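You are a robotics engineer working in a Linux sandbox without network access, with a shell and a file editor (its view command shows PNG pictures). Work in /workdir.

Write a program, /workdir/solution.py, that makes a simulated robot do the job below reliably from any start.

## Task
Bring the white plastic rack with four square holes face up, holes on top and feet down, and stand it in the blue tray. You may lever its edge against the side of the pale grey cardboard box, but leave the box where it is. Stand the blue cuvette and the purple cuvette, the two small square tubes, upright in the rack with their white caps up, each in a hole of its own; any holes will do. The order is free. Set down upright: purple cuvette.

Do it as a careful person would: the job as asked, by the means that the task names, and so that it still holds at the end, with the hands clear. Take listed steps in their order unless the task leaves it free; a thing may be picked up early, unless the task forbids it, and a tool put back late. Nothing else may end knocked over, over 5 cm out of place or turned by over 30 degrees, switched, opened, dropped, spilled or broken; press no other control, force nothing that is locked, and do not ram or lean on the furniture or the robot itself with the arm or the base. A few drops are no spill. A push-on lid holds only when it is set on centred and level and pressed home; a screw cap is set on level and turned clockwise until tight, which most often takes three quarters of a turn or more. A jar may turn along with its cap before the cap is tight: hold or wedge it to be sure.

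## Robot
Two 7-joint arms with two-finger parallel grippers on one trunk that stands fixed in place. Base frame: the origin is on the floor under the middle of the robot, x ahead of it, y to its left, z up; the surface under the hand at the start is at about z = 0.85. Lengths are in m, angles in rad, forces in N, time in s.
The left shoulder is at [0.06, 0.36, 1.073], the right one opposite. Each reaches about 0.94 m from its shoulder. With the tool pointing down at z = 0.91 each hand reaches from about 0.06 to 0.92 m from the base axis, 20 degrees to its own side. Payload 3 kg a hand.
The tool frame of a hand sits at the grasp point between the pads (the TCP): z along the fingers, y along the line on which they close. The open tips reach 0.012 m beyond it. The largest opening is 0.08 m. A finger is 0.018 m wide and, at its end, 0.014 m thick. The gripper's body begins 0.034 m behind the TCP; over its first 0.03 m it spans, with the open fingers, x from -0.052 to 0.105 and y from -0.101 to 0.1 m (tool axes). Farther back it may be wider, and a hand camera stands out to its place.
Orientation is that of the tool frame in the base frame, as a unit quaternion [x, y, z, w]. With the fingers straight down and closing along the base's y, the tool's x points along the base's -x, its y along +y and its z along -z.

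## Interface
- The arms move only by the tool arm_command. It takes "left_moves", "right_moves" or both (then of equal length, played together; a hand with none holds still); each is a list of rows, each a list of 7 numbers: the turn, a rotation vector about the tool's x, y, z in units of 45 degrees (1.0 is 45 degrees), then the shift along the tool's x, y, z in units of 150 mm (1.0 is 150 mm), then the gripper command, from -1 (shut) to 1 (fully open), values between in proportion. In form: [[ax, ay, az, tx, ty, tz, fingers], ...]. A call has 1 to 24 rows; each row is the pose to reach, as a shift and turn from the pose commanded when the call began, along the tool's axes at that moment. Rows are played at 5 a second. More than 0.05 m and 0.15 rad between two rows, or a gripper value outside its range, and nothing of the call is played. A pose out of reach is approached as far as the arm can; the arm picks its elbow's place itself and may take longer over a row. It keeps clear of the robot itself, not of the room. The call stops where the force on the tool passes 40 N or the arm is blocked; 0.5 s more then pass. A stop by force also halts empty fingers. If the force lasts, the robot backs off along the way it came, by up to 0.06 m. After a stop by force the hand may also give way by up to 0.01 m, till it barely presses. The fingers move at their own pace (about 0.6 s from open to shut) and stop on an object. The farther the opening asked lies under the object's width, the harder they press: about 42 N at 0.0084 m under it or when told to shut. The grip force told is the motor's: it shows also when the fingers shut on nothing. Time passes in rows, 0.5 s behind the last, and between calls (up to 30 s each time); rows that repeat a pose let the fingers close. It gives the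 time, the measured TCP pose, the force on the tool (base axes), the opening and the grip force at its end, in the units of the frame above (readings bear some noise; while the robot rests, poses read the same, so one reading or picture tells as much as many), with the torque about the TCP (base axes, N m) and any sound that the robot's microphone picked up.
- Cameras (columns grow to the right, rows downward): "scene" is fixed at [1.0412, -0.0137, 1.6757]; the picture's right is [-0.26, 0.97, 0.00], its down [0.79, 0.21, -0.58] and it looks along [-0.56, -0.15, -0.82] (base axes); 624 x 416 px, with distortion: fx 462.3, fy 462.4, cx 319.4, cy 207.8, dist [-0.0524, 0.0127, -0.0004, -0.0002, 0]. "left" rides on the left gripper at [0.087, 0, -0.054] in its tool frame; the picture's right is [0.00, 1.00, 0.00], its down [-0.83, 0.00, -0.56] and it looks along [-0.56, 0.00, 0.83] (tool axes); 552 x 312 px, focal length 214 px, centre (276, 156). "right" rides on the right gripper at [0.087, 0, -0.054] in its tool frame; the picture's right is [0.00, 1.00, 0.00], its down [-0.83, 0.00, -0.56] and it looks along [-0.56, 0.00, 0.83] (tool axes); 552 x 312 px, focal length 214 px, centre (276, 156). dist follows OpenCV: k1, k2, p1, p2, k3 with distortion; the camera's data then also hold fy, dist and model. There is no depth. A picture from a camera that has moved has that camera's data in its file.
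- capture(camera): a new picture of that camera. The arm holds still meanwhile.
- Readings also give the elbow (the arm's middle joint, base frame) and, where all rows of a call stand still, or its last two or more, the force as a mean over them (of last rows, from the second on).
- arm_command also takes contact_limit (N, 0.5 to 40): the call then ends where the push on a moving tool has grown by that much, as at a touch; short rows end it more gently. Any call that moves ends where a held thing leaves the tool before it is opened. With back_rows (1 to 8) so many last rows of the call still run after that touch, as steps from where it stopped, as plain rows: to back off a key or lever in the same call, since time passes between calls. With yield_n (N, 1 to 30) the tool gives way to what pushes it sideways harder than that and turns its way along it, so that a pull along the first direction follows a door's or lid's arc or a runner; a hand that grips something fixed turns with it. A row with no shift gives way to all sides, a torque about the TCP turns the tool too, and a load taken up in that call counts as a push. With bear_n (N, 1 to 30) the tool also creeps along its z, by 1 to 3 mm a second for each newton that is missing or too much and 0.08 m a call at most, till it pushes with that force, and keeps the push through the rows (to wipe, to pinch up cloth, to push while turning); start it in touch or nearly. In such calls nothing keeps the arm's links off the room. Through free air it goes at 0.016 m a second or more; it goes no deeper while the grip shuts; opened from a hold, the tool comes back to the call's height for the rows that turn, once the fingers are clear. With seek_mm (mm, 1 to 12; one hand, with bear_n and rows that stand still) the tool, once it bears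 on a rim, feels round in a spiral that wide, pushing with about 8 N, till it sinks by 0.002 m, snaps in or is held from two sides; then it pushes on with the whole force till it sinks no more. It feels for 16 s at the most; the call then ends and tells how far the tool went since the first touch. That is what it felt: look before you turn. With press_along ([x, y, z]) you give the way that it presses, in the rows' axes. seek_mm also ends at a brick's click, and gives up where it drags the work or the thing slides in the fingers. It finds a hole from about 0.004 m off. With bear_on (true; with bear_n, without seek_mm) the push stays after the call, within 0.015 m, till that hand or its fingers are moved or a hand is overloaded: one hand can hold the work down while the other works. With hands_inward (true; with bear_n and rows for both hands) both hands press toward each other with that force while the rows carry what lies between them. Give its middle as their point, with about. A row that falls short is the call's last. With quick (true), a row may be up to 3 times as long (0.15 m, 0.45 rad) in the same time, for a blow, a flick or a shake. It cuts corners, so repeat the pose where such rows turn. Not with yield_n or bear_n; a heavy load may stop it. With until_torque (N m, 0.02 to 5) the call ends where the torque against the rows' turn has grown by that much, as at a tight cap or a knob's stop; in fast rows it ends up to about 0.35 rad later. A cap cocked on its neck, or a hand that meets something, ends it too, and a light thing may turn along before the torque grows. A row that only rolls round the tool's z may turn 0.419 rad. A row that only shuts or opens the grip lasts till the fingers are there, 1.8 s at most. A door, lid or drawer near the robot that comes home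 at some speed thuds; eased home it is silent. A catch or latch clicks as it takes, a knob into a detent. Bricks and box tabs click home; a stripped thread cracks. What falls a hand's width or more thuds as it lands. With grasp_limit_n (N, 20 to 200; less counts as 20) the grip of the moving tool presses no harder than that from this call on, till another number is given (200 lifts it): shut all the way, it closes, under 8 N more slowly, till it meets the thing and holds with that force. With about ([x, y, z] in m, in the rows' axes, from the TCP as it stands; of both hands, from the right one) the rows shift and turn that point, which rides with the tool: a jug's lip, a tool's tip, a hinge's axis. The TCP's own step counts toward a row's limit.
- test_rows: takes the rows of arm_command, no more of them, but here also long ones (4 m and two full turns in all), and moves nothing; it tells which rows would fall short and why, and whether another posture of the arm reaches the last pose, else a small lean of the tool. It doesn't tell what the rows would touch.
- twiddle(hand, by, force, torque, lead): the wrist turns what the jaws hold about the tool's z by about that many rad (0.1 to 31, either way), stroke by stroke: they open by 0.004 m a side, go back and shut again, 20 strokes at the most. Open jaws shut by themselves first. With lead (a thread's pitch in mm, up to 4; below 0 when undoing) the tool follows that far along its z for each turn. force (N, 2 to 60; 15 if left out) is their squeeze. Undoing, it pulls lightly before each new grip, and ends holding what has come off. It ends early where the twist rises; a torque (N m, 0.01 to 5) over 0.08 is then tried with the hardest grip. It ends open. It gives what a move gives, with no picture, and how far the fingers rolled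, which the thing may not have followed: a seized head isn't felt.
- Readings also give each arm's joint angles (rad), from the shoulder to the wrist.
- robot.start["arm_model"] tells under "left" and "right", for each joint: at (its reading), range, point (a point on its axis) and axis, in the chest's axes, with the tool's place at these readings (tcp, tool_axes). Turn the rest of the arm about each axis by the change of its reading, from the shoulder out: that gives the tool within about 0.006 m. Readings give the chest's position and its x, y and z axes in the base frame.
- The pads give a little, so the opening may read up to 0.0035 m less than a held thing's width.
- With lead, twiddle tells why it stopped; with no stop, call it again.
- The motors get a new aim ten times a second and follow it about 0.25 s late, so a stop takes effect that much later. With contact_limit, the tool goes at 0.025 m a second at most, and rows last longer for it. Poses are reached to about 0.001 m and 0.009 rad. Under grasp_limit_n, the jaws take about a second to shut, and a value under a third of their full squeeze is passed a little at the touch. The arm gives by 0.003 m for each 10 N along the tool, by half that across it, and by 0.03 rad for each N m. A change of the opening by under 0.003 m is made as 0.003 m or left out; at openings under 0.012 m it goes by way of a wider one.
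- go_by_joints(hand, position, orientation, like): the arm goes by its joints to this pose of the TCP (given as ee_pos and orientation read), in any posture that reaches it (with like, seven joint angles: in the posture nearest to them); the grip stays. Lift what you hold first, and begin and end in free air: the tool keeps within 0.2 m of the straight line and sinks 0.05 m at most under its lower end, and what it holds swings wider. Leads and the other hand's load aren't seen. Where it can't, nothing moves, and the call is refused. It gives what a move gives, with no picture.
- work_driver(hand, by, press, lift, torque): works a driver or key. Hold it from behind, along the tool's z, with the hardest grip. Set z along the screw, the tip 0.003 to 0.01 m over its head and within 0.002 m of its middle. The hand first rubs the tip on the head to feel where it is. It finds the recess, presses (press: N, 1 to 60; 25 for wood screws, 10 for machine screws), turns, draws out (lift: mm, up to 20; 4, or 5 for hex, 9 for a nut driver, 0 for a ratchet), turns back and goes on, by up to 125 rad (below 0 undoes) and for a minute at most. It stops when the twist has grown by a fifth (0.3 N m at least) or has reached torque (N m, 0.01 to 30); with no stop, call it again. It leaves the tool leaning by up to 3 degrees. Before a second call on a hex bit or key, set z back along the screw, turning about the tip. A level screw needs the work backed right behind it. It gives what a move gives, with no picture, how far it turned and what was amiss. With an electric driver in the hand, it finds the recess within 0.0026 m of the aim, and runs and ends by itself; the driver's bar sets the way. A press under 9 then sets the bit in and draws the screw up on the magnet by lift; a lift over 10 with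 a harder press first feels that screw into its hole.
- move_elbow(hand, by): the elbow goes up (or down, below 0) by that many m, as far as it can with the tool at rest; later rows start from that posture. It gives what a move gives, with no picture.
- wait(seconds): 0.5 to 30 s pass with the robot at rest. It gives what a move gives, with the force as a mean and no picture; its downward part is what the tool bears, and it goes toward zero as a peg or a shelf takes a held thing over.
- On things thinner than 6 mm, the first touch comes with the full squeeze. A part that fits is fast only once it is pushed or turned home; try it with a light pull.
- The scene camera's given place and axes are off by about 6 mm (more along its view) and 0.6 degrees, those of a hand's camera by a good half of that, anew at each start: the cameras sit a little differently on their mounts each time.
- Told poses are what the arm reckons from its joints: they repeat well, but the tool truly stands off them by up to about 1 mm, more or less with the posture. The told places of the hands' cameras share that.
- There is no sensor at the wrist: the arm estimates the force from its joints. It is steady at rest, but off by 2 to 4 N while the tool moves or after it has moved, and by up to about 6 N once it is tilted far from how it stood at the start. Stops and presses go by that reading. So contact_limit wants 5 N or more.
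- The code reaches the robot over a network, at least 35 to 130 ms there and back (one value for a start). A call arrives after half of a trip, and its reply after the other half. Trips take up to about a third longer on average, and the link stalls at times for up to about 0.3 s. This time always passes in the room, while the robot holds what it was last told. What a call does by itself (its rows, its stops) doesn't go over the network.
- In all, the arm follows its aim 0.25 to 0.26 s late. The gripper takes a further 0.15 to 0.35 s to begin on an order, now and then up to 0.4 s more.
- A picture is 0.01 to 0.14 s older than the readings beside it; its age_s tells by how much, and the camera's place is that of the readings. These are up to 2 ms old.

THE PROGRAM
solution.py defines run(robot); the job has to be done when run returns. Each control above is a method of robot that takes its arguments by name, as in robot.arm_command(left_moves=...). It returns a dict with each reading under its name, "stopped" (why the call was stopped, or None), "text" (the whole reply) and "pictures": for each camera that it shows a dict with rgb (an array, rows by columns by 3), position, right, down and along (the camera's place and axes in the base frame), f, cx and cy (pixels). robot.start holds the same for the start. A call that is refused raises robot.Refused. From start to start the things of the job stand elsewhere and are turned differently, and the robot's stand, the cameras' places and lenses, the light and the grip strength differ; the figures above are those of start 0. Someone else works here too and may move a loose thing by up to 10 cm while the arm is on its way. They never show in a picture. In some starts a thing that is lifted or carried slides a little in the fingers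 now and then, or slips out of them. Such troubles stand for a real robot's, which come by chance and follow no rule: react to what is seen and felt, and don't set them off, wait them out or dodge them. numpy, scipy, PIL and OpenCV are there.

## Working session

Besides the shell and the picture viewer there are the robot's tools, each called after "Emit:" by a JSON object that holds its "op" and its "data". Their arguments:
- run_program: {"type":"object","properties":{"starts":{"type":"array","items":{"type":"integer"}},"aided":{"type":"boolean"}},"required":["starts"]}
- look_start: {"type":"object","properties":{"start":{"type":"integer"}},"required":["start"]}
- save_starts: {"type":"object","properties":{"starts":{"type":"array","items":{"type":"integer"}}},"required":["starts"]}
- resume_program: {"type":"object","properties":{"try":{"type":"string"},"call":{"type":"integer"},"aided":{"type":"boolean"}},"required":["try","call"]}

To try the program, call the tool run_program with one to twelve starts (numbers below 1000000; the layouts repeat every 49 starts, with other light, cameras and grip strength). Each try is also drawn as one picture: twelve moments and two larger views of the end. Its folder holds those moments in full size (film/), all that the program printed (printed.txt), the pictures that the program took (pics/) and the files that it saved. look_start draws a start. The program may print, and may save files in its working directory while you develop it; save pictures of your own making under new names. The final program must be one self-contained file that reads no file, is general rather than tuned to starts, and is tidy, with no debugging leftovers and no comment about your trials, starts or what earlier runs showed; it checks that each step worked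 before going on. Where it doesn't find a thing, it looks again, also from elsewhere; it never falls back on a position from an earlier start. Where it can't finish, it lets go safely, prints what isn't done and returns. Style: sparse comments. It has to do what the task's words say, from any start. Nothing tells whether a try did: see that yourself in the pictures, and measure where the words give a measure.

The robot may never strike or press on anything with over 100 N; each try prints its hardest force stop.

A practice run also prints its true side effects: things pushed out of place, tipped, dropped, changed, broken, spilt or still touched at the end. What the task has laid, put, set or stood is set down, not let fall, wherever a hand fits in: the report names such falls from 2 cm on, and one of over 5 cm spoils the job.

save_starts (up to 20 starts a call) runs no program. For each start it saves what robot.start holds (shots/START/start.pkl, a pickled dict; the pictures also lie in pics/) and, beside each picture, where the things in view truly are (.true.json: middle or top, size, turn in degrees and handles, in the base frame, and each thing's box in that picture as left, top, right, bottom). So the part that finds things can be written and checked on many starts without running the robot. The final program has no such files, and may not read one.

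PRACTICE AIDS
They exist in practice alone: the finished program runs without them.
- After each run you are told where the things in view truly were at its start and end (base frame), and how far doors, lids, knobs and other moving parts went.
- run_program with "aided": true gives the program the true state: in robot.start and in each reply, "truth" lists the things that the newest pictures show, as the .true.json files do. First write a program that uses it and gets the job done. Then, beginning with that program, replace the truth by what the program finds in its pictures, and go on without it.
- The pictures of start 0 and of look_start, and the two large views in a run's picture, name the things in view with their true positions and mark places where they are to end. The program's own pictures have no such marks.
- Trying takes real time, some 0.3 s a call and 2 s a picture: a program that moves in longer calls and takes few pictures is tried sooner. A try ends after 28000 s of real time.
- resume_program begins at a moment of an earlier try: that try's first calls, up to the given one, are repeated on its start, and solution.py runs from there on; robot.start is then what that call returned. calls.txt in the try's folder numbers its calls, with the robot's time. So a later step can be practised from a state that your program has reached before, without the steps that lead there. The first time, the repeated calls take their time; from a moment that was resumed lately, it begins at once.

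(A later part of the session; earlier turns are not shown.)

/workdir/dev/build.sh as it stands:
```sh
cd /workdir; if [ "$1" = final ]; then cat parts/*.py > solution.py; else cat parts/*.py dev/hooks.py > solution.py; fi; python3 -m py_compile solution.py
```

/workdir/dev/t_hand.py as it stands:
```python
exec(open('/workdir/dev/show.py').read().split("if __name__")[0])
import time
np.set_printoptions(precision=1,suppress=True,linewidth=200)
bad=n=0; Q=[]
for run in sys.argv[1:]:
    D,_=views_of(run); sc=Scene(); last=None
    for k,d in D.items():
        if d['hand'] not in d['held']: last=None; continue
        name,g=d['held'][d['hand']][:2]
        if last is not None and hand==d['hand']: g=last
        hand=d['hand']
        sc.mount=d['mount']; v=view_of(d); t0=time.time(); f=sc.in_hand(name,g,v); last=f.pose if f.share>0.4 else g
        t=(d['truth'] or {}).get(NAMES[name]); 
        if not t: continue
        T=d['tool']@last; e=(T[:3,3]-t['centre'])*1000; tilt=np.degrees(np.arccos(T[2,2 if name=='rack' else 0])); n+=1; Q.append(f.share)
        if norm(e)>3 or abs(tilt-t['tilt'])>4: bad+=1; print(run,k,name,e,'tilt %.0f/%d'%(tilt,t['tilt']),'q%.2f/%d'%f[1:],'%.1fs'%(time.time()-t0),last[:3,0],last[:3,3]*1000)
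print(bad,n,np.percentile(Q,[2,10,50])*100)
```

```bash
cd /workdir; export OMP_NUM_THREADS=1; (python3 dev/t_hand.py 009_start7 010_start38 010_start41 010_start26 010_start11 | cut -c1-150 >/tmp/a.txt) & python3 dev/t_hand.py 010_start2 010_start5 010_start0 010_start23 008_start5 | cut -c1-150 | tail -20; wait; tail -20 /tmp/a.txt; sed -n '/c07[0-9] /p;/c08[0-3] /p' runs/010_start2/log.txt | cut -c1-170 | grep -v refit
```

```text
010_start2 36 rack [-2.8  0.9 -1.2] tilt 0/0 q0.79/86 1.7s [ 1.   0.  -0.3] [-0.4 -0.1  5.8]
010_start2 54 blue [-6.3  0.2 -0.6] tilt 1/13 q0.31/13 0.0s [ 1.   0.  -0.3] [-18.5   0.   14.3]
010_start2 58 blue [-5.9 -0.3 -0.3] tilt 0/13 q0.27/12 0.0s [ 1.   0.  -0.3] [-18.5   0.   14.3]
010_start2 73 blue [-1.1 -0.4  6.4] tilt 90/80 q0.20/12 0.0s [ 0.9  0.  -0.4] [-15.5   0.   17.7]
010_start2 77 blue [-8.2  5.1  2.6] tilt 0/14 q0.00/8 0.0s [ 0.9  0.  -0.4] [-15.5   0.   17.7]
010_start2 79 blue [-7.9  4.6  3. ] tilt 0/14 q0.29/14 0.0s [ 0.9  0.  -0.4] [-15.5   0.   17.7]
010_start2 115 blue [1.1 0.1 1. ] tilt 75/71 q0.25/12 0.0s [ 1.   0.  -0.3] [-18.1  -0.   14.3]
010_start2 194 blue [-3.3  2.3 -0.4] tilt 0/9 q0.38/10 0.0s [ 0.9 -0.  -0.4] [-16.6   0.   18. ]
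010_start2 198 blue [-3.8  1.5 -0.8] tilt 0/9 q0.38/10 0.0s [ 0.9 -0.  -0.4] [-16.6   0.   18. ]
010_start2 215 blue [ 2.6 -0.3 -0.5] tilt 8/0 q0.81/26 0.5s [ 0.1 -0.  -1. ] [-1.5 -0.2 13.5]
010_start2 217 blue [ 2.2 -0.2 -2.2] tilt 5/8 q0.74/26 0.5s [ 0.  0. -1.] [-1.  -0.1 14.1]
010_start5 105 purple [1.  0.7 5.2] tilt 67/72 q0.76/37 0.5s [-0.4 -0.  -0.9] [ 2.8 -1.1 28.7]
008_start5 138 purple [-0.2 -6.1 -0.9] tilt 90/89 q0.83/22 0.0s [ 0.9  0.  -0.4] [-15.4  -0.4  18.8]
008_start5 141 purple [-0.5  0.3 -4.1] tilt 1/0 q0.88/23 0.0s [ 0.9  0.  -0.4] [-15.5  -0.6  18.7]
008_start5 143 purple [-0.5  0.5 -3.9] tilt 1/2 q0.84/25 0.0s [ 0.9  0.  -0.4] [-15.5  -0.8  18.5]
15 109 [24.1 37.4 79.5]
010_start41 70 rack [-0.4 -6.  -1.9] tilt 95/89 q0.76/29 1.3s [ 0.9 -0.  -0.5] [-6.2  0.5 16.2]
010_start41 73 rack [-0.6  3.1 -6.9] tilt 1/5 q0.72/29 1.3s [ 0.9 -0.  -0.5] [-6.1  1.  16.8]
010_start41 76 rack [-0.5  2.8 -7.1] tilt 0/5 q0.64/29 1.3s [ 0.9 -0.  -0.5] [-6.5  1.  17.4]
010_start41 80 rack [-0.4  2.1 -6.6] tilt 1/5 q0.60/29 1.3s [ 0.9  0.  -0.5] [-5.8  0.8 16.5]
010_start26 84 rack [-0.2  2.5 -4.1] tilt 90/90 q0.74/60 1.4s [-1.   0.  -0.2] [52.4  0.4 13.4]
010_start26 87 rack [0.9 3.6 2.4] tilt 1/0 q0.76/60 1.4s [-1.   0.  -0.2] [53.1  0.4 13.1]
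010_start26 91 rack [0.8 2.8 2.6] tilt 0/1 q0.76/60 1.4s [-1.   0.  -0.2] [52.7  0.2 12.6]
010_start26 106 blue [-0.3 -1.2  4.5] tilt 90/81 q0.18/20 0.0s [ 0.9  0.  -0.4] [-15.7  -0.   18.1]
010_start26 109 blue [ 0.4 -6.2 -1.3] tilt 0/11 q0.31/22 0.0s [ 0.9  0.  -0.4] [-15.7  -0.   18.1]
010_start26 113 blue [-0.3 -6.5 -0.7] tilt 0/11 q0.34/24 0.0s [ 0.9  0.  -0.4] [-15.7  -0.   18.1]
10 110 [35.8 63.3 80.9]
 103.3 c071    arm_command right {'grasp_limit_n': 28} z0.8660 w0.0122 26.2 [0.1, 1.6, -1.1] []
 107.6 c073 in_hand blue (-14.9 -0.0 18.7|x 0.91 -0.00 -0.42 z -0.42 0.00 -0.91) d[ 0.5 -0.   1. ] r[ 0.  -0.2 -0. ] q0.20/12 ERR[-1.2 -0.4  5.3] tilt80 
 107.6 c074 plan_place right bench (539.8 -130.0 876.0|x 0.00 -0.00 1.00 z -0.87 0.50 0.00) tool (531.6 -125.2 932.5|x 0.37 -0.21 0.91 z 0.78 -0.45 -0.42) top 0.963 
 116.0 c077 in_hand blue (-15.5 0.0 17.7|x 0.91 0.00 -0.42 z -0.42 -0.00 -0.91) d[0. 0. 0.] r[0. 0. 0.] q0.00/8 ERR[-8.2  5.1  2.6] tilt14 
 116.0 c078    arm_command right {'contact_limit': 9} z0.9125 w0.0122 22.0 [2.4, 1.6, -3.4] []
 117.7 c079 in_hand blue (-14.5 -0.0 19.6|x 0.91 -0.00 -0.42 z -0.42 0.00 -0.91) d[ 0.9 -0.   1.9] r[ 0.  -0.4 -0. ] q0.29/14 ERR[-6.1  3.6  3. ] tilt14 
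 117.7 c080    arm_command right {'contact_limit': 6} z0.9007 w0.0122 22.9 [1.6, 2.1, -3.4] ["stopped in row 13 (right hand): the force on the tool changed by as much as 
 121.0 c080 lower 3.2 
 124.1 c083 seek blue 1v (534.4 -126.9 847.6|x -0.85 0.50 -0.16 z 0.48 0.87 0.12) q0.95/52 ERR[ 3.4 -1.9 -8.4] tilt89 
 124.1 c083 PRINT Setback: the blue is not seen where it was
```

```bash
cd /workdir && sh dev/build.sh && wc -l solution.py parts/* && cat parts/g_job.py
```

```text
  1645 solution.py
   126 parts/a_geo.py
   120 parts/b_shapes.py
   137 parts/c_vision.py
   285 parts/d_scene.py
   108 parts/e_arm.py
   223 parts/f_hands.py
   582 parts/g_job.py
  3226 total


# ---------------------------------------------------------------- the job

VANTAGES = [[pointing((0.47, -0.17, 1.2)), pointing((0.52, -0.02, 1.2), -50),
             pointing((0.62, -0.36, 1.17), 90), pointing((0.74, -0.17, 1.17), 160)],
            [pointing((0.6, -0.2, 1.08), 170), pointing((0.48, -0.28, 1.08), 100),
             pointing((0.5, -0.42, 1.1)), pointing((0.42, -0.1, 1.08), -10)],
            [pointing((0.72, -0.02, 1.17), 20), pointing((0.82, -0.1, 1.15), 120),
             pointing((0.8, -0.42, 1.12), 90), pointing((0.68, -0.42, 1.1), 20)]]
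HOVER = 0.055
LIFT = {"tray": 0.035, "bench": 0.035, "hole": 0.06, "air": 0.0}
GRIP_FORCE = {"rack": 40, "purple": 28, "blue": 28}
SEEN = 0.5


def yawed(R, angles):
    return rot(np.outer(rad(angles), Z)) @ R


def overlooking(point, yaw, height):
    """The tool at a height over the bench, from where its camera looks at a point aslant."""
    tool = pointing((point[0], point[1], TABLE + height), yaw)
    return shifted(tool, (0.84 * height - 0.042) * tool[:3, 0])


def around(point):
    return [[overlooking(point, yaw, height) for height in (0.13, 0.2, 0.3)] for yaw in (15, 75, 135, 180, -35, -90)]


def suits(kind, grips, spare):
    """How well each grip suits a kind of destination."""
    if kind == "hole":
        lean = np.arccos(np.clip(-grips[:, 2, 0], -1, 1))
        return np.where(lean < rad(40 - 14 * spare), -2 * lean - 60 * np.abs(grips[:, 2, 3] - 0.014), -np.inf)
    return np.where((grips[:, 2, 2] > 0.3) | (kind != "air"), 0, -np.inf)


class Job:
    def __init__(self, robot):
        self.scene = Scene()
        self.hands = Hands(robot, self.scene)
        self.first_view = View("left", robot.start["pictures"]["left"], self.hands.tool("left"), self.hands.width("left"))
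        self.near_edge = None
        self.focus = None
        self.aim = None
        self.doubted = {}
        self.patience = 24

    # ------------------------------------------------------------ the state of things

    def hole_of(self, name):
        return self.scene.hole_under(self.scene.pose[name]) if name in self.scene.pose else None

    def seated(self):
        return [name for name in TUBES if self.hole_of(name) is not None]

    def rack_done(self):
        pose = self.scene.pose
        if "rack" not in pose or "tray" not in pose:
            return False
        inside = apply(inv(pose["tray"]) @ pose["rack"], SHAPES["rack"].corners)
        return pose["rack"][2, 2] > np.cos(rad(3)) and (np.abs(inside[:, :2]) < (0.108, 0.068)).all()

    def undone(self):
        return ["rack"] * (not self.rack_done()) + [name for name in TUBES if name not in self.seated()]

    def in_hands(self):
        return [load.name for load in self.hands.held.values()]

    def missing(self):
        return [name for name in SHAPES if name not in self.scene.pose and name not in self.in_hands()]

    def put(self, name, T):
        """Notes a thing's new pose; cuvettes in the rack go along with it."""
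        pose = self.scene.pose
        if name in ("rack", "tray") and name in pose and T[:3, 0] @ pose[name][:3, 0] < 0:
            T = T @ frame(rot(np.pi * Z))
        for rider in self.seated() if name == "rack" else ():
            pose[rider] = T @ inv(pose[name]) @ pose[rider]
        pose[name] = levelled(T) if name in TUBES else T

    # ------------------------------------------------------------ looking

    def picture(self, hand):
        """Takes a picture, measures from it how the hand's load sits, and blanks the load out of it."""
        view, held = self.hands.capture(hand), self.hands.held
        if hand in held:
            fit = self.scene.in_hand(held[hand].name, held[hand].grip, view)
            if fit.share > 0.45:
                held[hand] = held[hand]._replace(grip=fit.pose)
            seen = inv(self.scene.camera(view)) @ view.tool @ held[hand].grip
            view.free = view.without(view.free, SHAPES[held[hand].name].solids, seen, 0.001)
        return view

    def look(self, hand, wanted=None):
        """Measures the wanted thing in a new picture, and follows any other that has been moved."""
        scene, view = self.scene, self.picture(hand)
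        for name in [n for n in SHAPES if n in scene.pose and n not in self.in_hands()]:
            share, count = scene.quality(name, scene.pose[name], [view])
            if name != wanted and (share > 0.25 or count < 40 or name in self.seated()):
                continue
            fit = scene.refit(name, view)
            if fit.share < 0.7 or fit.count < 15:
                found = scene.seek(name, [view])
                if found and found.share > max(0.72, fit.share + 0.1) and found.count > 40 and scene.is_flat(name, found.pose):
                    fit = found
            if fit.share > (SEEN if name == wanted else 0.7) and fit.count >= 15:
                self.put(name, fit.pose)
            elif name == wanted and norm(self.doubted.get(name, 0) - scene.pose[name][:3, 3]) > 0.005:
                self.doubted[name] = scene.pose[name][:3, 3]
                raise Setback(f"the {name} is not seen where it was", self.doubted[name])

    def identify(self, views):
        """Fits each thing to the views, or searches them for it; the names of those that they show."""
        scene, shown, rough = self.scene, set(), self.near_edge is None
        for name in [n for n in SHAPES if n not in self.in_hands()]:
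            fit = scene.settle(name, scene.pose[name], views) if name in scene.pose else Fit(None, 0, 100)
            if fit.count < 40:
                continue
            if fit.share < 0.7:
                found = scene.seek(name, views)
                if found and found.count >= 60 and found.share > max(0.35 if rough else 0.6, fit.share + 0.08):
                    fit = found
            if fit.share > (0.35 if rough else SEEN):
                self.put(name, fit.pose)
                shown.add(name)
                if rough and name != "tray":
                    scene.calibrate(views)
            elif name not in ("box", "tray"):
                scene.pose.pop(name, None)
        return shown

    def views_from(self, hand, vantages, most):
        """Pictures from the first reachable pose of each vantage."""
        views = []
        for poses in vantages:
            if len(views) < most and any(self.hands.travel(hand, pose) for pose in poses):
                views.append(self.picture(hand))
        return views

    def rounds(self):
        """The vantages of each round of a survey, and how many pictures it takes."""
        if self.focus is not None:
            yield around(self.focus), 3
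        for number, poses in enumerate(VANTAGES):
            yield [[pose] for pose in poses], 4
            if number == 0 and "tray" in self.scene.pose:
                yield around(self.scene.pose["tray"][:3, 3]), 5

    def survey(self):
        """Looks closely at the place in doubt, then from other sides while a thing is missing; the names shown."""
        hands, shown = self.hands, set()
        hand = next(iter(hands.held), "right")
        if self.near_edge is None:
            hands.rise("left", PARKED["left"][2, 3])
        hands.park(other(hand))
        if not hands.held:
            hands.opening[hand] = OPEN
        for vantages, most in self.rounds():
            views = self.views_from(hand, vantages, most)
            if len(views) < 2 and not hands.held:
                hands.park(hand, afresh=True)
                views = self.views_from(hand, vantages, most)
            if len(views) >= 2:
                shown |= self.identify(views)
                if self.near_edge is None and not {"box", "tray"} & set(self.missing()):
                    self.calibrate(views)
            if hands.held or shown and not self.missing():
                break
        if self.near_edge is None:
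            raise Setback("not found: " + ", ".join(self.missing()))
        return shown

    def calibrate(self, views):
        """Fits the cameras' mounts, with two close views added, and lays out the room to work in."""
        scene, hands = self.scene, self.hands
        hands.left_bound = max(0.08, scene.pose["tray"][1, 3] + 0.135)
        name = next(n for n in ("purple", "blue", "rack", "tray") if n in scene.pose)
        over = scene.pose[name][:3, 3] * (1, 1, 0) + (TABLE + 0.09) * Z
        scene.calibrate(views + [self.picture("right") for yaw in (130, 20) if hands.travel("right", pointing(over, yaw))])
        scene.calibrate([self.first_view], trust=True)
        self.near_edge = float(np.clip(scene.pose["box"][0, 3] - 0.26, 0.44, 0.6))

    # ------------------------------------------------------------ where things can go

    def on_bench(self, name, turns, height, room, close_to):
        """Poses at the best free spots of the bench, and the liking of each."""
        grid = np.meshgrid(self.near_edge + np.arange(0, 0.2, 0.03), np.arange(-0.43, -0.02, 0.03), [TABLE + 0.01])
        points = np.stack(grid, -1).reshape(-1, 3)
        things = [(T, SHAPES[n].solids + np.repeat([0, 0.05 * (n == "box")], 3))
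                  for n, T in self.scene.pose.items() if n != name]
        space = distances(points, things)
        liking = bonus(space, room + 0.04) * 2 - 2 - 3 * norm(points[:, :2] - close_to[:2])
        best = np.argsort(-np.where(space > room, liking, -np.inf))[:min(10, np.sum(space > room))]
        spots = points[best, None] * (1, 1, 0) + (TABLE + height) * Z
        return frame(turns[None], spots).reshape(-1, 4, 4), np.repeat(liking[best], len(turns))

    def in_tray(self):
        offsets = np.array([(x, y, 0.006) for x in (-0.015, 0, 0.015) for y in (-0.015, 0, 0.015)])
        targets = self.scene.pose["tray"] @ frame(yawed(np.eye(3), (0, 180))[:, None], offsets).reshape(-1, 4, 4)
        targets[:, 2, 3] = TRAY_FLOOR + RACK_TOP
        far = norm(targets[:, :2, 3] - self.hands.arms["right"].points[0, :2])
        from_box = distances(targets[:, :3, 3], [(self.scene.pose["box"], SHAPES["box"].solids)])
        liking = 2 * bonus(from_box, 0.13) - 15 * np.maximum(far - 0.72, 0) - np.tile(12 * norm(offsets[:, :2]), 2)
        tubes = [(T, SHAPES[n].solids) for n, T in self.scene.pose.items() if n in TUBES]
        space = gaps(targets, SHAPES["rack"].solids, tubes)
        return targets[space > 0.025], liking[space > 0.025]

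    def in_holes(self, name):
        taken = [self.hole_of(tube) for tube in self.seated() if tube != name]
        holes = [hole for hole in range(len(HOLES)) if hole not in taken]
        targets = self.scene.pose["rack"] @ SEATS[holes, None] @ frame(rot(np.outer(rad([0, 90, 180, 270]), X)))
        targets = targets.reshape(-1, 4, 4)
        liking = np.repeat([-0.4 * any(abs(hole - t) == 1 for t in taken) for hole in holes], 4)
        liking = liking - 8 * np.maximum(self.near_edge - 0.05 - targets[:, 0, 3], 0)
        loose = [(T, SHAPES[n].solids) for n, T in self.scene.pose.items() if n in TUBES and n != name]
        free = gaps(shifted(targets, 0.01 * Z), SHAPES[name].solids, loose) > 0.003
        return targets[free], liking[free]

    def in_air(self):
        """The rack on end between the arms, with its holes toward the left one."""
        upright = np.array([np.column_stack([s * Z, s * X, Y]) for s in (1, -1)])
        turns = np.concatenate([yawed(R, (-20, 0, 20)) for R in upright])
        points = np.array([(self.near_edge + x, y, z) for x in (-0.04, 0.02) for y in (-0.28, -0.2)
                           for z in (0.98, 1.02, 1.07)])
        targets = frame(turns[None], points[:, None]).reshape(-1, 4, 4)
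        things = self.hands.obstacles("left", ["rack"], alone=True)
        takers = np.array([targets @ frame(R, -R @ PAD) for R in yawed(DOWN, (0, 180))])
        liking = self.hands.rate("left", takers.reshape(-1, 4, 4), 0.05, things).reshape(2, -1).max(0)
        good = np.isfinite(liking) & (gaps(targets, SHAPES["rack"].solids, things) > 0.02)
        return targets[good], (liking - 5 * targets[:, 2, 3])[good]

    def destinations(self, hand, name, T, detour):
        """Where a thing, now at T, may go next, the best first: kind, target poses, liking of each."""
        here, yaws = T[:3, 3], np.arange(0, 360, 30)
        if name == "rack":
            yield ("tray",) + self.in_tray()
            if detour or T[2, 2] < 0.99:
                yield ("bench",) + self.on_bench(name, yawed(np.eye(3), yaws), RACK_TOP, 0.09, here)
            if hand == "right":
                yield ("air",) + self.in_air()
            if detour:
                yield ("bench",) + self.on_bench(name, yawed(DOWN, yaws), RACK_TOP, 0.09, here)
        else:
            if self.rack_done():
                yield ("hole",) + self.in_holes(name)
            if detour or T[2, 0] < 0.99 or here[2] > TABLE + TUBE_END + 0.002:
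                yield ("bench",) + self.on_bench(name, yawed(CAP_UP, yaws), TUBE_END, 0.05, here)
            if detour:
                turns = np.concatenate([yawed(rot(rad(roll) * X), (90, 135, 180, -90)) for roll in (0, 90, 180, 270)])
                yield ("bench",) + self.on_bench(name, turns, TUBE_SIDE, 0.06, here)

    # ------------------------------------------------------------ planning a transfer

    def grasps(self, hand, name, lengthwise):
        """Possible grasps as tool poses, openings and merits; the fingers close on the sides of a thing,
        or lengthwise: on a cuvette's ends or on a foot of the rack."""
        T = self.scene.pose[name]
        if name == "rack" and lengthwise:
            half, points = 0.00375, SIGNS[::2] * (0.072, 0.029, 0.00765)
            sides, liking = yawed(np.eye(3), (90, -90)), np.zeros(len(points))
        elif name == "rack":
            half, points = 0.016, np.outer([0, -0.017, 0.017, -0.034, 0.034, -0.048, 0.048], X)
            sides, liking = rot(np.outer(rad([0, 180]), X)), -12 * norm(points)
        elif lengthwise:
            half, points = TUBE_END, np.outer([0, -0.003, 0.003, -0.005, 0.005], Y)
            sides, liking = yawed(np.eye(3), (90, -90)), -100 * norm(points)
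        else:
            half, points = TUBE_SIDE, np.outer([0.017, 0.02, 0.009, 0, -0.014], X)
            sides, liking = rot(np.outer(rad([0, 90, 180, 270]), X)), np.array([0, -0.1, -0.1, -0.2, -0.4])
        R = (T[:3, :3] @ sides[:, None] @ rot(np.outer(rad(np.arange(0, 360, 5)), Y))).reshape(-1, 3, 3)
        R = R[R[:, 2, 2] < (0.3 if name in self.in_hands() else -0.3)]
        tools = frame(R[None], apply(T, points)[:, None] - R @ PAD).reshape(-1, 4, 4)
        lowest = apply(tools, corners(finger_blocks(2 * half + 0.016)))[:, :, 2].min(1)
        lift = np.maximum(self.scene.floor(T[:3, 3]) + 0.0012 - lowest, 0)
        askew = np.arccos(np.minimum(np.abs(tools[:, :3, 2] @ T[:3, :3]).max(1), 1))
< truncated lines 288-304 >
...ls.reshape(-1, 4, 4), opening, self.hands.obstacles(hand, [name]), spare)
        return merits.reshape(lift.shape) - 100 * lift + suits(kind, grips, spare)[:, None], tools

    def plan_pick(self, hand, name, detour=False):
        """A grasp from which a thing can be brought a step on: the path to it, its pose and opening, or None."""
        T = self.scene.pose[name]
        for lengthwise in (False, True) if detour or name == "rack" else (False,):
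            tools, openings, merits = self.grasps(hand, name, lengthwise)
            for kind, targets, liking in self.destinations(hand, name, T, detour) if len(tools) else ():
                if not len(targets):
                    continue
                grips = inv(tools) @ T
                height = ((apply(inv(grips), corners(PALM)) @ targets[:, 2, :3].T).min(1) + targets[:, 2, 3]).max(1) - TABLE
                first = np.where(height > 0.004, merits + 2 * bonus(height, 0.02) + suits(kind, grips, 1), -np.inf)
                chosen = np.argsort(-first)[:min(np.isfinite(first).sum(), 4000 // len(targets), 80)]
                if not len(chosen):
                    continue
                total, places = self.rate_places(hand, name, kind, grips[chosen], openings[chosen].max(), targets, 1)
                plan = self.best_transfer(hand, name, kind, tools[chosen], openings[chosen], places,
                                          total + merits[chosen, None] + liking)
                if plan:
                    return plan
        return None

    def best_transfer(self, hand, name, kind, grasps, openings, places, merits):
        """Rehearses pairs of grasp and place, the best first, until one is in reach all the way."""
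        hands = self.hands
        for _ in range(14):
            i, j = np.unravel_index(np.argmax(merits), merits.shape)
            if not np.isfinite(merits[i, j]):
                break
            load, place = Load(name, inv(grasps[i]) @ self.scene.pose[name], openings[i]), places[i, j]
            pick = np.array([backed(grasps[i], HOVER / 2), grasps[i], self.lifted(hand, grasps[i], load)])
            alike = near(grasps[i], grasps, 1, rad(8))
            there = hands.route(hand, hands.tool(hand), hands.joints(hand), backed(grasps[i], HOVER), pick,
                                hands.bulk(hand, load.opening), hands.obstacles(hand))
            if not there or not hands.in_reach(hand, np.concatenate([there[0], pick])):
                merits[alike] = -np.inf
            elif hands.route(hand, pick[-1], there[1], shifted(place, LIFT[kind] * Z), np.array([place, backed(place, HOVER)]),
                             hands.bulk(hand, load.opening, load), hands.obstacles(hand, [name])):
                return there[0], grasps[i], load.opening
            else:
                merits[alike] -= 2 * near(place, places[alike], 1, rad(20))
                merits[i, j] = -np.inf
        return None

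    def lifted(self, hand, tool, load):
        """The tool raised from a grasp, and a little aside if that takes its load off a neighbour."""
        poses = shifted(tool, 0.035 * Z + 0.008 * np.array([0 * X, X, -X, Y, -Y]))
        room = gaps(poses @ load.grip, SHAPES[load.name].solids, self.hands.obstacles(hand, [load.name]))
        return poses[np.argmax(np.minimum(room, 0.008))]

    def plan_place(self, hand):
        """Where the hand's load goes next: kind, the thing's pose there and the path to a point over it."""
        hands = self.hands
        load, tool = hands.held[hand], hands.tool(hand)
        for kind, targets, liking in self.destinations(hand, load.name, tool @ load.grip, True):
            if not len(targets) or self.patience <= 0 and kind != "bench":
                continue
            merits, places = (a[0] for a in self.rate_places(hand, load.name, kind, load.grip[None], load.opening, targets, 0))
            overs = shifted(places, LIFT[kind] * Z)
            merits += liking - 0.15 * norm(change(tool, overs)[:, 3:]) + 1.5 * near(tool, overs, 0.012, 0.25)
            for _ in range(12):
                j = np.argmax(merits)
                if not np.isfinite(merits[j]):
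                    break
                path = hands.way_to(hand, overs[j], np.array([places[j], backed(places[j], HOVER)]))
                if path is not None:
                    return kind, targets[j], path
                merits -= 2 * near(places[j], places, 1, rad(20))
                merits[j] = -np.inf
        raise Setback(f"no place for the {load.name} is in reach")

    # ------------------------------------------------------------ acting

    def close_on(self, hand, name, grasp):
        """Moves in along the fingers and shuts them on a thing."""
        hands, opening = self.hands, self.hands.opening[hand]
        hands.trim(hand, backed(grasp, HOVER), 0.0015)
        hands.approach(hand, grasp)
        hands.set_fingers(hand, 0, grasp_limit_n=GRIP_FORCE[name])
        grip = inv(hands.tool(hand)) @ self.scene.pose[name]
        axis = grip[:3, np.argmax(np.abs(grip[1, :3]))]
        R, middle = swing(axis * np.sign(axis[1]), Y) @ grip[:3, :3], gripped(name, grip)[:3]
        grip = frame(R, apply(grip, middle[None])[0] * (1, 0, 1) - R @ middle)
        if abs(hands.width(hand) - thickness(name, grip)) > 0.0035:
            hands.set_fingers(hand, opening)
            raise Setback(f"the fingers did not close on the {name}")
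        del self.scene.pose[name]
        hands.held[hand] = Load(name, grip, opening)

    def fetch(self, hand, name, detour):
        """Picks a thing up, if it can be brought on from there; whether it did."""
        hands = self.hands
        for _ in range(4):
            plan = self.plan_pick(hand, name, detour)
            if not plan:
                break
            path, self.aim, hands.opening[hand] = plan
            planned = self.scene.pose[name]
            hands.go(hand, path)
            self.look(hand, name)
            grasp = self.scene.pose[name] @ inv(planned) @ self.aim
            merit = hands.rate(hand, shifted(grasp, 0.001 * Z)[None], hands.opening[hand], hands.obstacles(hand), 0)
            if near(planned, self.scene.pose[name], 0.005, 0.1) and np.isfinite(merit[0]):
                self.close_on(hand, name, grasp)
                hands.slide(hand, self.lifted(hand, hands.tool(hand), hands.held[hand]), 0.008)
                self.picture(hand)
                return True
        return False

    def deliver(self, hand):
        """Takes the hand's load over its next place, looks again until both agree, and leaves it there."""
        hands, pose = self.hands, self.scene.pose
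        for _ in range(6):
            kind, target, path = self.plan_place(hand)
            self.aim = shifted(path[-1], -LIFT[kind] * Z)
            hands.go(hand, path)
            if kind == "air":
                return self.hand_over()
            base = {"tray": "tray", "hole": "rack"}.get(kind)
            before = pose[base] if base else None
            self.look(hand, base)
            if base:
                target = pose[base] @ inv(before) @ target
            if near(self.aim, target @ inv(hands.held[hand].grip), 0.007, 0.07):
                return self.insert(hand, target) if kind == "hole" else self.set_down(hand, target)
        raise Setback(f"the {hands.held[hand].name} does not come to rest over its place")

    def lower(self, hand, place, beyond):
        """Sinks to a pose and beyond it until the load touches; how far above the pose it ended."""
        hands, goal = self.hands, shifted(place, -beyond * Z)
        touched = hands.slide(hand, goal, 0.0012, contact_limit=6)
        if not touched and not near(hands.tool(hand), goal, 0.003, 0.05):
            raise Setback("the hand falls short of its goal")
        return hands.tool(hand)[2, 3] - place[2, 3]

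    def let_go(self, hand, T):
        hands = self.hands
        load = hands.held.pop(hand)
        self.put(load.name, T)
        hands.set_fingers(hand, load.opening)
        hands.slide(hand, backed(hands.tool(hand), HOVER), 0.012)

    def set_down(self, hand, target):
        hands, name = self.hands, self.hands.held[hand].name
        leeway = 0.011 if name in TUBES else 0.005
        for _ in range(4):
            place = target @ inv(hands.held[hand].grip)
            hands.approach(hand, shifted(place, (leeway + 0.004) * Z))
            self.picture(hand)
            if near(place, target @ inv(hands.held[hand].grip), 0.003, 0.035):
                if self.lower(hand, place, leeway) > leeway:
                    break
                self.let_go(hand, target)
                return self.look(hand, name)
        raise Setback(f"the {name} does not come down on its place")

    def insert(self, hand, target):
        """Lines the cuvette up with its hole by sight, just over the rack, and sinks it in by feel."""
        hands, pose, name = self.hands, self.scene.pose, self.hands.held[hand].name
        in_rack, depth = inv(pose["rack"]) @ target, RACK_TOP - HOLE_FLOOR
        for aside in ((0, 0), (0, 0), (1, 0), (-1, 0), (0, 1), (0, -1)):
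            for attempt in range(4):
                place = pose["rack"] @ in_rack @ inv(hands.held[hand].grip)
                place = shifted(place, 0.0015 * place[:3, :2] @ aside * (1, 1, 0))
                over = shifted(place, (depth + 0.005) * Z)
                if not near(self.aim, place, 0.015, 0.2):
                    raise Setback(f"the {name} is no longer over its hole")
                if attempt and near(hands.tool(hand), over, 0.0012, 0.025):
                    break
                hands.approach(hand, over)
                self.look(hand, "rack")
            hands.trim(hand, over, 0.0004)
            if self.lower(hand, place, 0.004) < 0.006:
                self.let_go(hand, pose["rack"] @ in_rack)
                self.focus = pose["rack"][:3, 3]
                return
            hands.slide(hand, over, 0.004)
        raise Setback(f"the {name} does not go into its hole")

    def hand_over(self):
        """The left hand takes the rack from the right one, from the side of the holes."""
        hands, pose = self.hands, self.scene.pose
        try:
            for _ in range(3):
                self.picture("right")
                planned = pose["rack"] = hands.tool("right") @ hands.held["right"].grip
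                plan = self.plan_pick("left", "rack")
                if not plan:
                    break
                path, grasp, hands.opening["left"] = plan
                hands.go("left", path)
                self.picture("right")
                if near(planned, hands.tool("right") @ hands.held["right"].grip, 0.004, 0.08):
                    self.close_on("left", "rack", grasp)
                    break
        finally:
            pose.pop("rack", None)
        if "left" not in hands.held:
            raise Setback("the left hand cannot take the rack")
        hands.set_fingers("right", hands.held.pop("right").opening)
        hands.slide("right", backed(hands.tool("right"), HOVER), 0.012)
        hands.park("right")
        self.picture("left")

    def pick_up_next(self):
        """Picks up the rack, or a cuvette that stands, or one that lies; a detour only if nothing else helps."""
        hands, pose = self.hands, self.scene.pose
        names = [name for name in self.undone() if name in pose]
        if "rack" in names and self.seated():
            names = self.seated()
        names.sort(key=lambda name: (name != "rack", pose[name][2, 0] < 0.9, -pose[name][1, 3]))
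        if not names:
            raise Setback("not found: " + ", ".join(self.missing()))
        hands.park("left")
        if any(self.fetch("right", name, False) for name in names):
            return
        for hand, detour in (("right", False), ("right", True), ("left", False), ("left", True)):
            hands.park("right", afresh=True)
            if any(self.fetch(hand, name, detour) for name in names):
                self.patience -= detour
                return
        raise Setback("nothing can be grasped", pose[names[0]][:3, 3])

    def withdraw(self):
        """After a setback, takes empty fingers back the way they came and lifts the hands off the things."""
        hands = self.hands
        for hand in PARKED:
            tool = hands.tool(hand)
            if hand not in hands.held and not near(tool, PARKED[hand], 0.02, 0.05):
                hands.slide(hand, backed(tool, 0.04), 0.01)
            hands.rise(hand, min(hands.tool(hand)[2, 3] + 0.04, TABLE + 0.11))

    def give_up(self):
        """Puts what is held down on the bench, at worst right where it is, and takes the hands away."""
        hands = self.hands
        for planned in (True, True, False, False):
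            try:
                for hand in list(hands.held):
                    if planned:
                        self.withdraw()
                        self.deliver(hand)
                    else:
                        hands.slide(hand, shifted(hands.tool(hand), -0.4 * Z), 0.004, contact_limit=8)
                        self.let_go(hand, hands.tool(hand) @ hands.held[hand].grip)
                for hand in PARKED:
                    hands.park(hand)
                return
            except Setback as setback:
                print("Setback:", setback.reason)

    def work(self):
        """Surveys, picks up and delivers until the pictures show the job done; whether they did."""
        hands, sure, shaken = self.hands, False, False
        while self.patience > 0:
            self.patience -= 0.1
            try:
                if shaken:
                    shaken = False
                    self.withdraw()
                if not sure or self.focus is not None:
                    shown, sure, self.focus = self.survey(), True, None
                    if not self.undone() and shown >= {"rack", *TUBES}:
                        hands.park("right")
                        return True
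                elif hands.held:
                    self.deliver(next(iter(hands.held)))
                elif self.undone():
                    self.pick_up_next()
                else:
                    raise Setback("the cuvettes have not been seen in the rack", self.scene.pose["rack"][:3, 3])
            except Setback as setback:
                print("Setback:", setback.reason)
                if not isinstance(setback, Slip):
                    self.patience -= 1
                    hands.shunned += [] if self.aim is None else [self.aim]
                self.focus = self.aim[:3, 3] if setback.where is None and self.aim is not None else setback.where
                self.aim, sure, shaken = None, False, True
        return False


def run(robot):
    job = Job(robot)
    if job.work():
        print("Done: the rack stands in the tray with both cuvettes in it.")
    else:
        job.give_up()
        print("Not done:", ", ".join(job.undone()) or "the last check")
```

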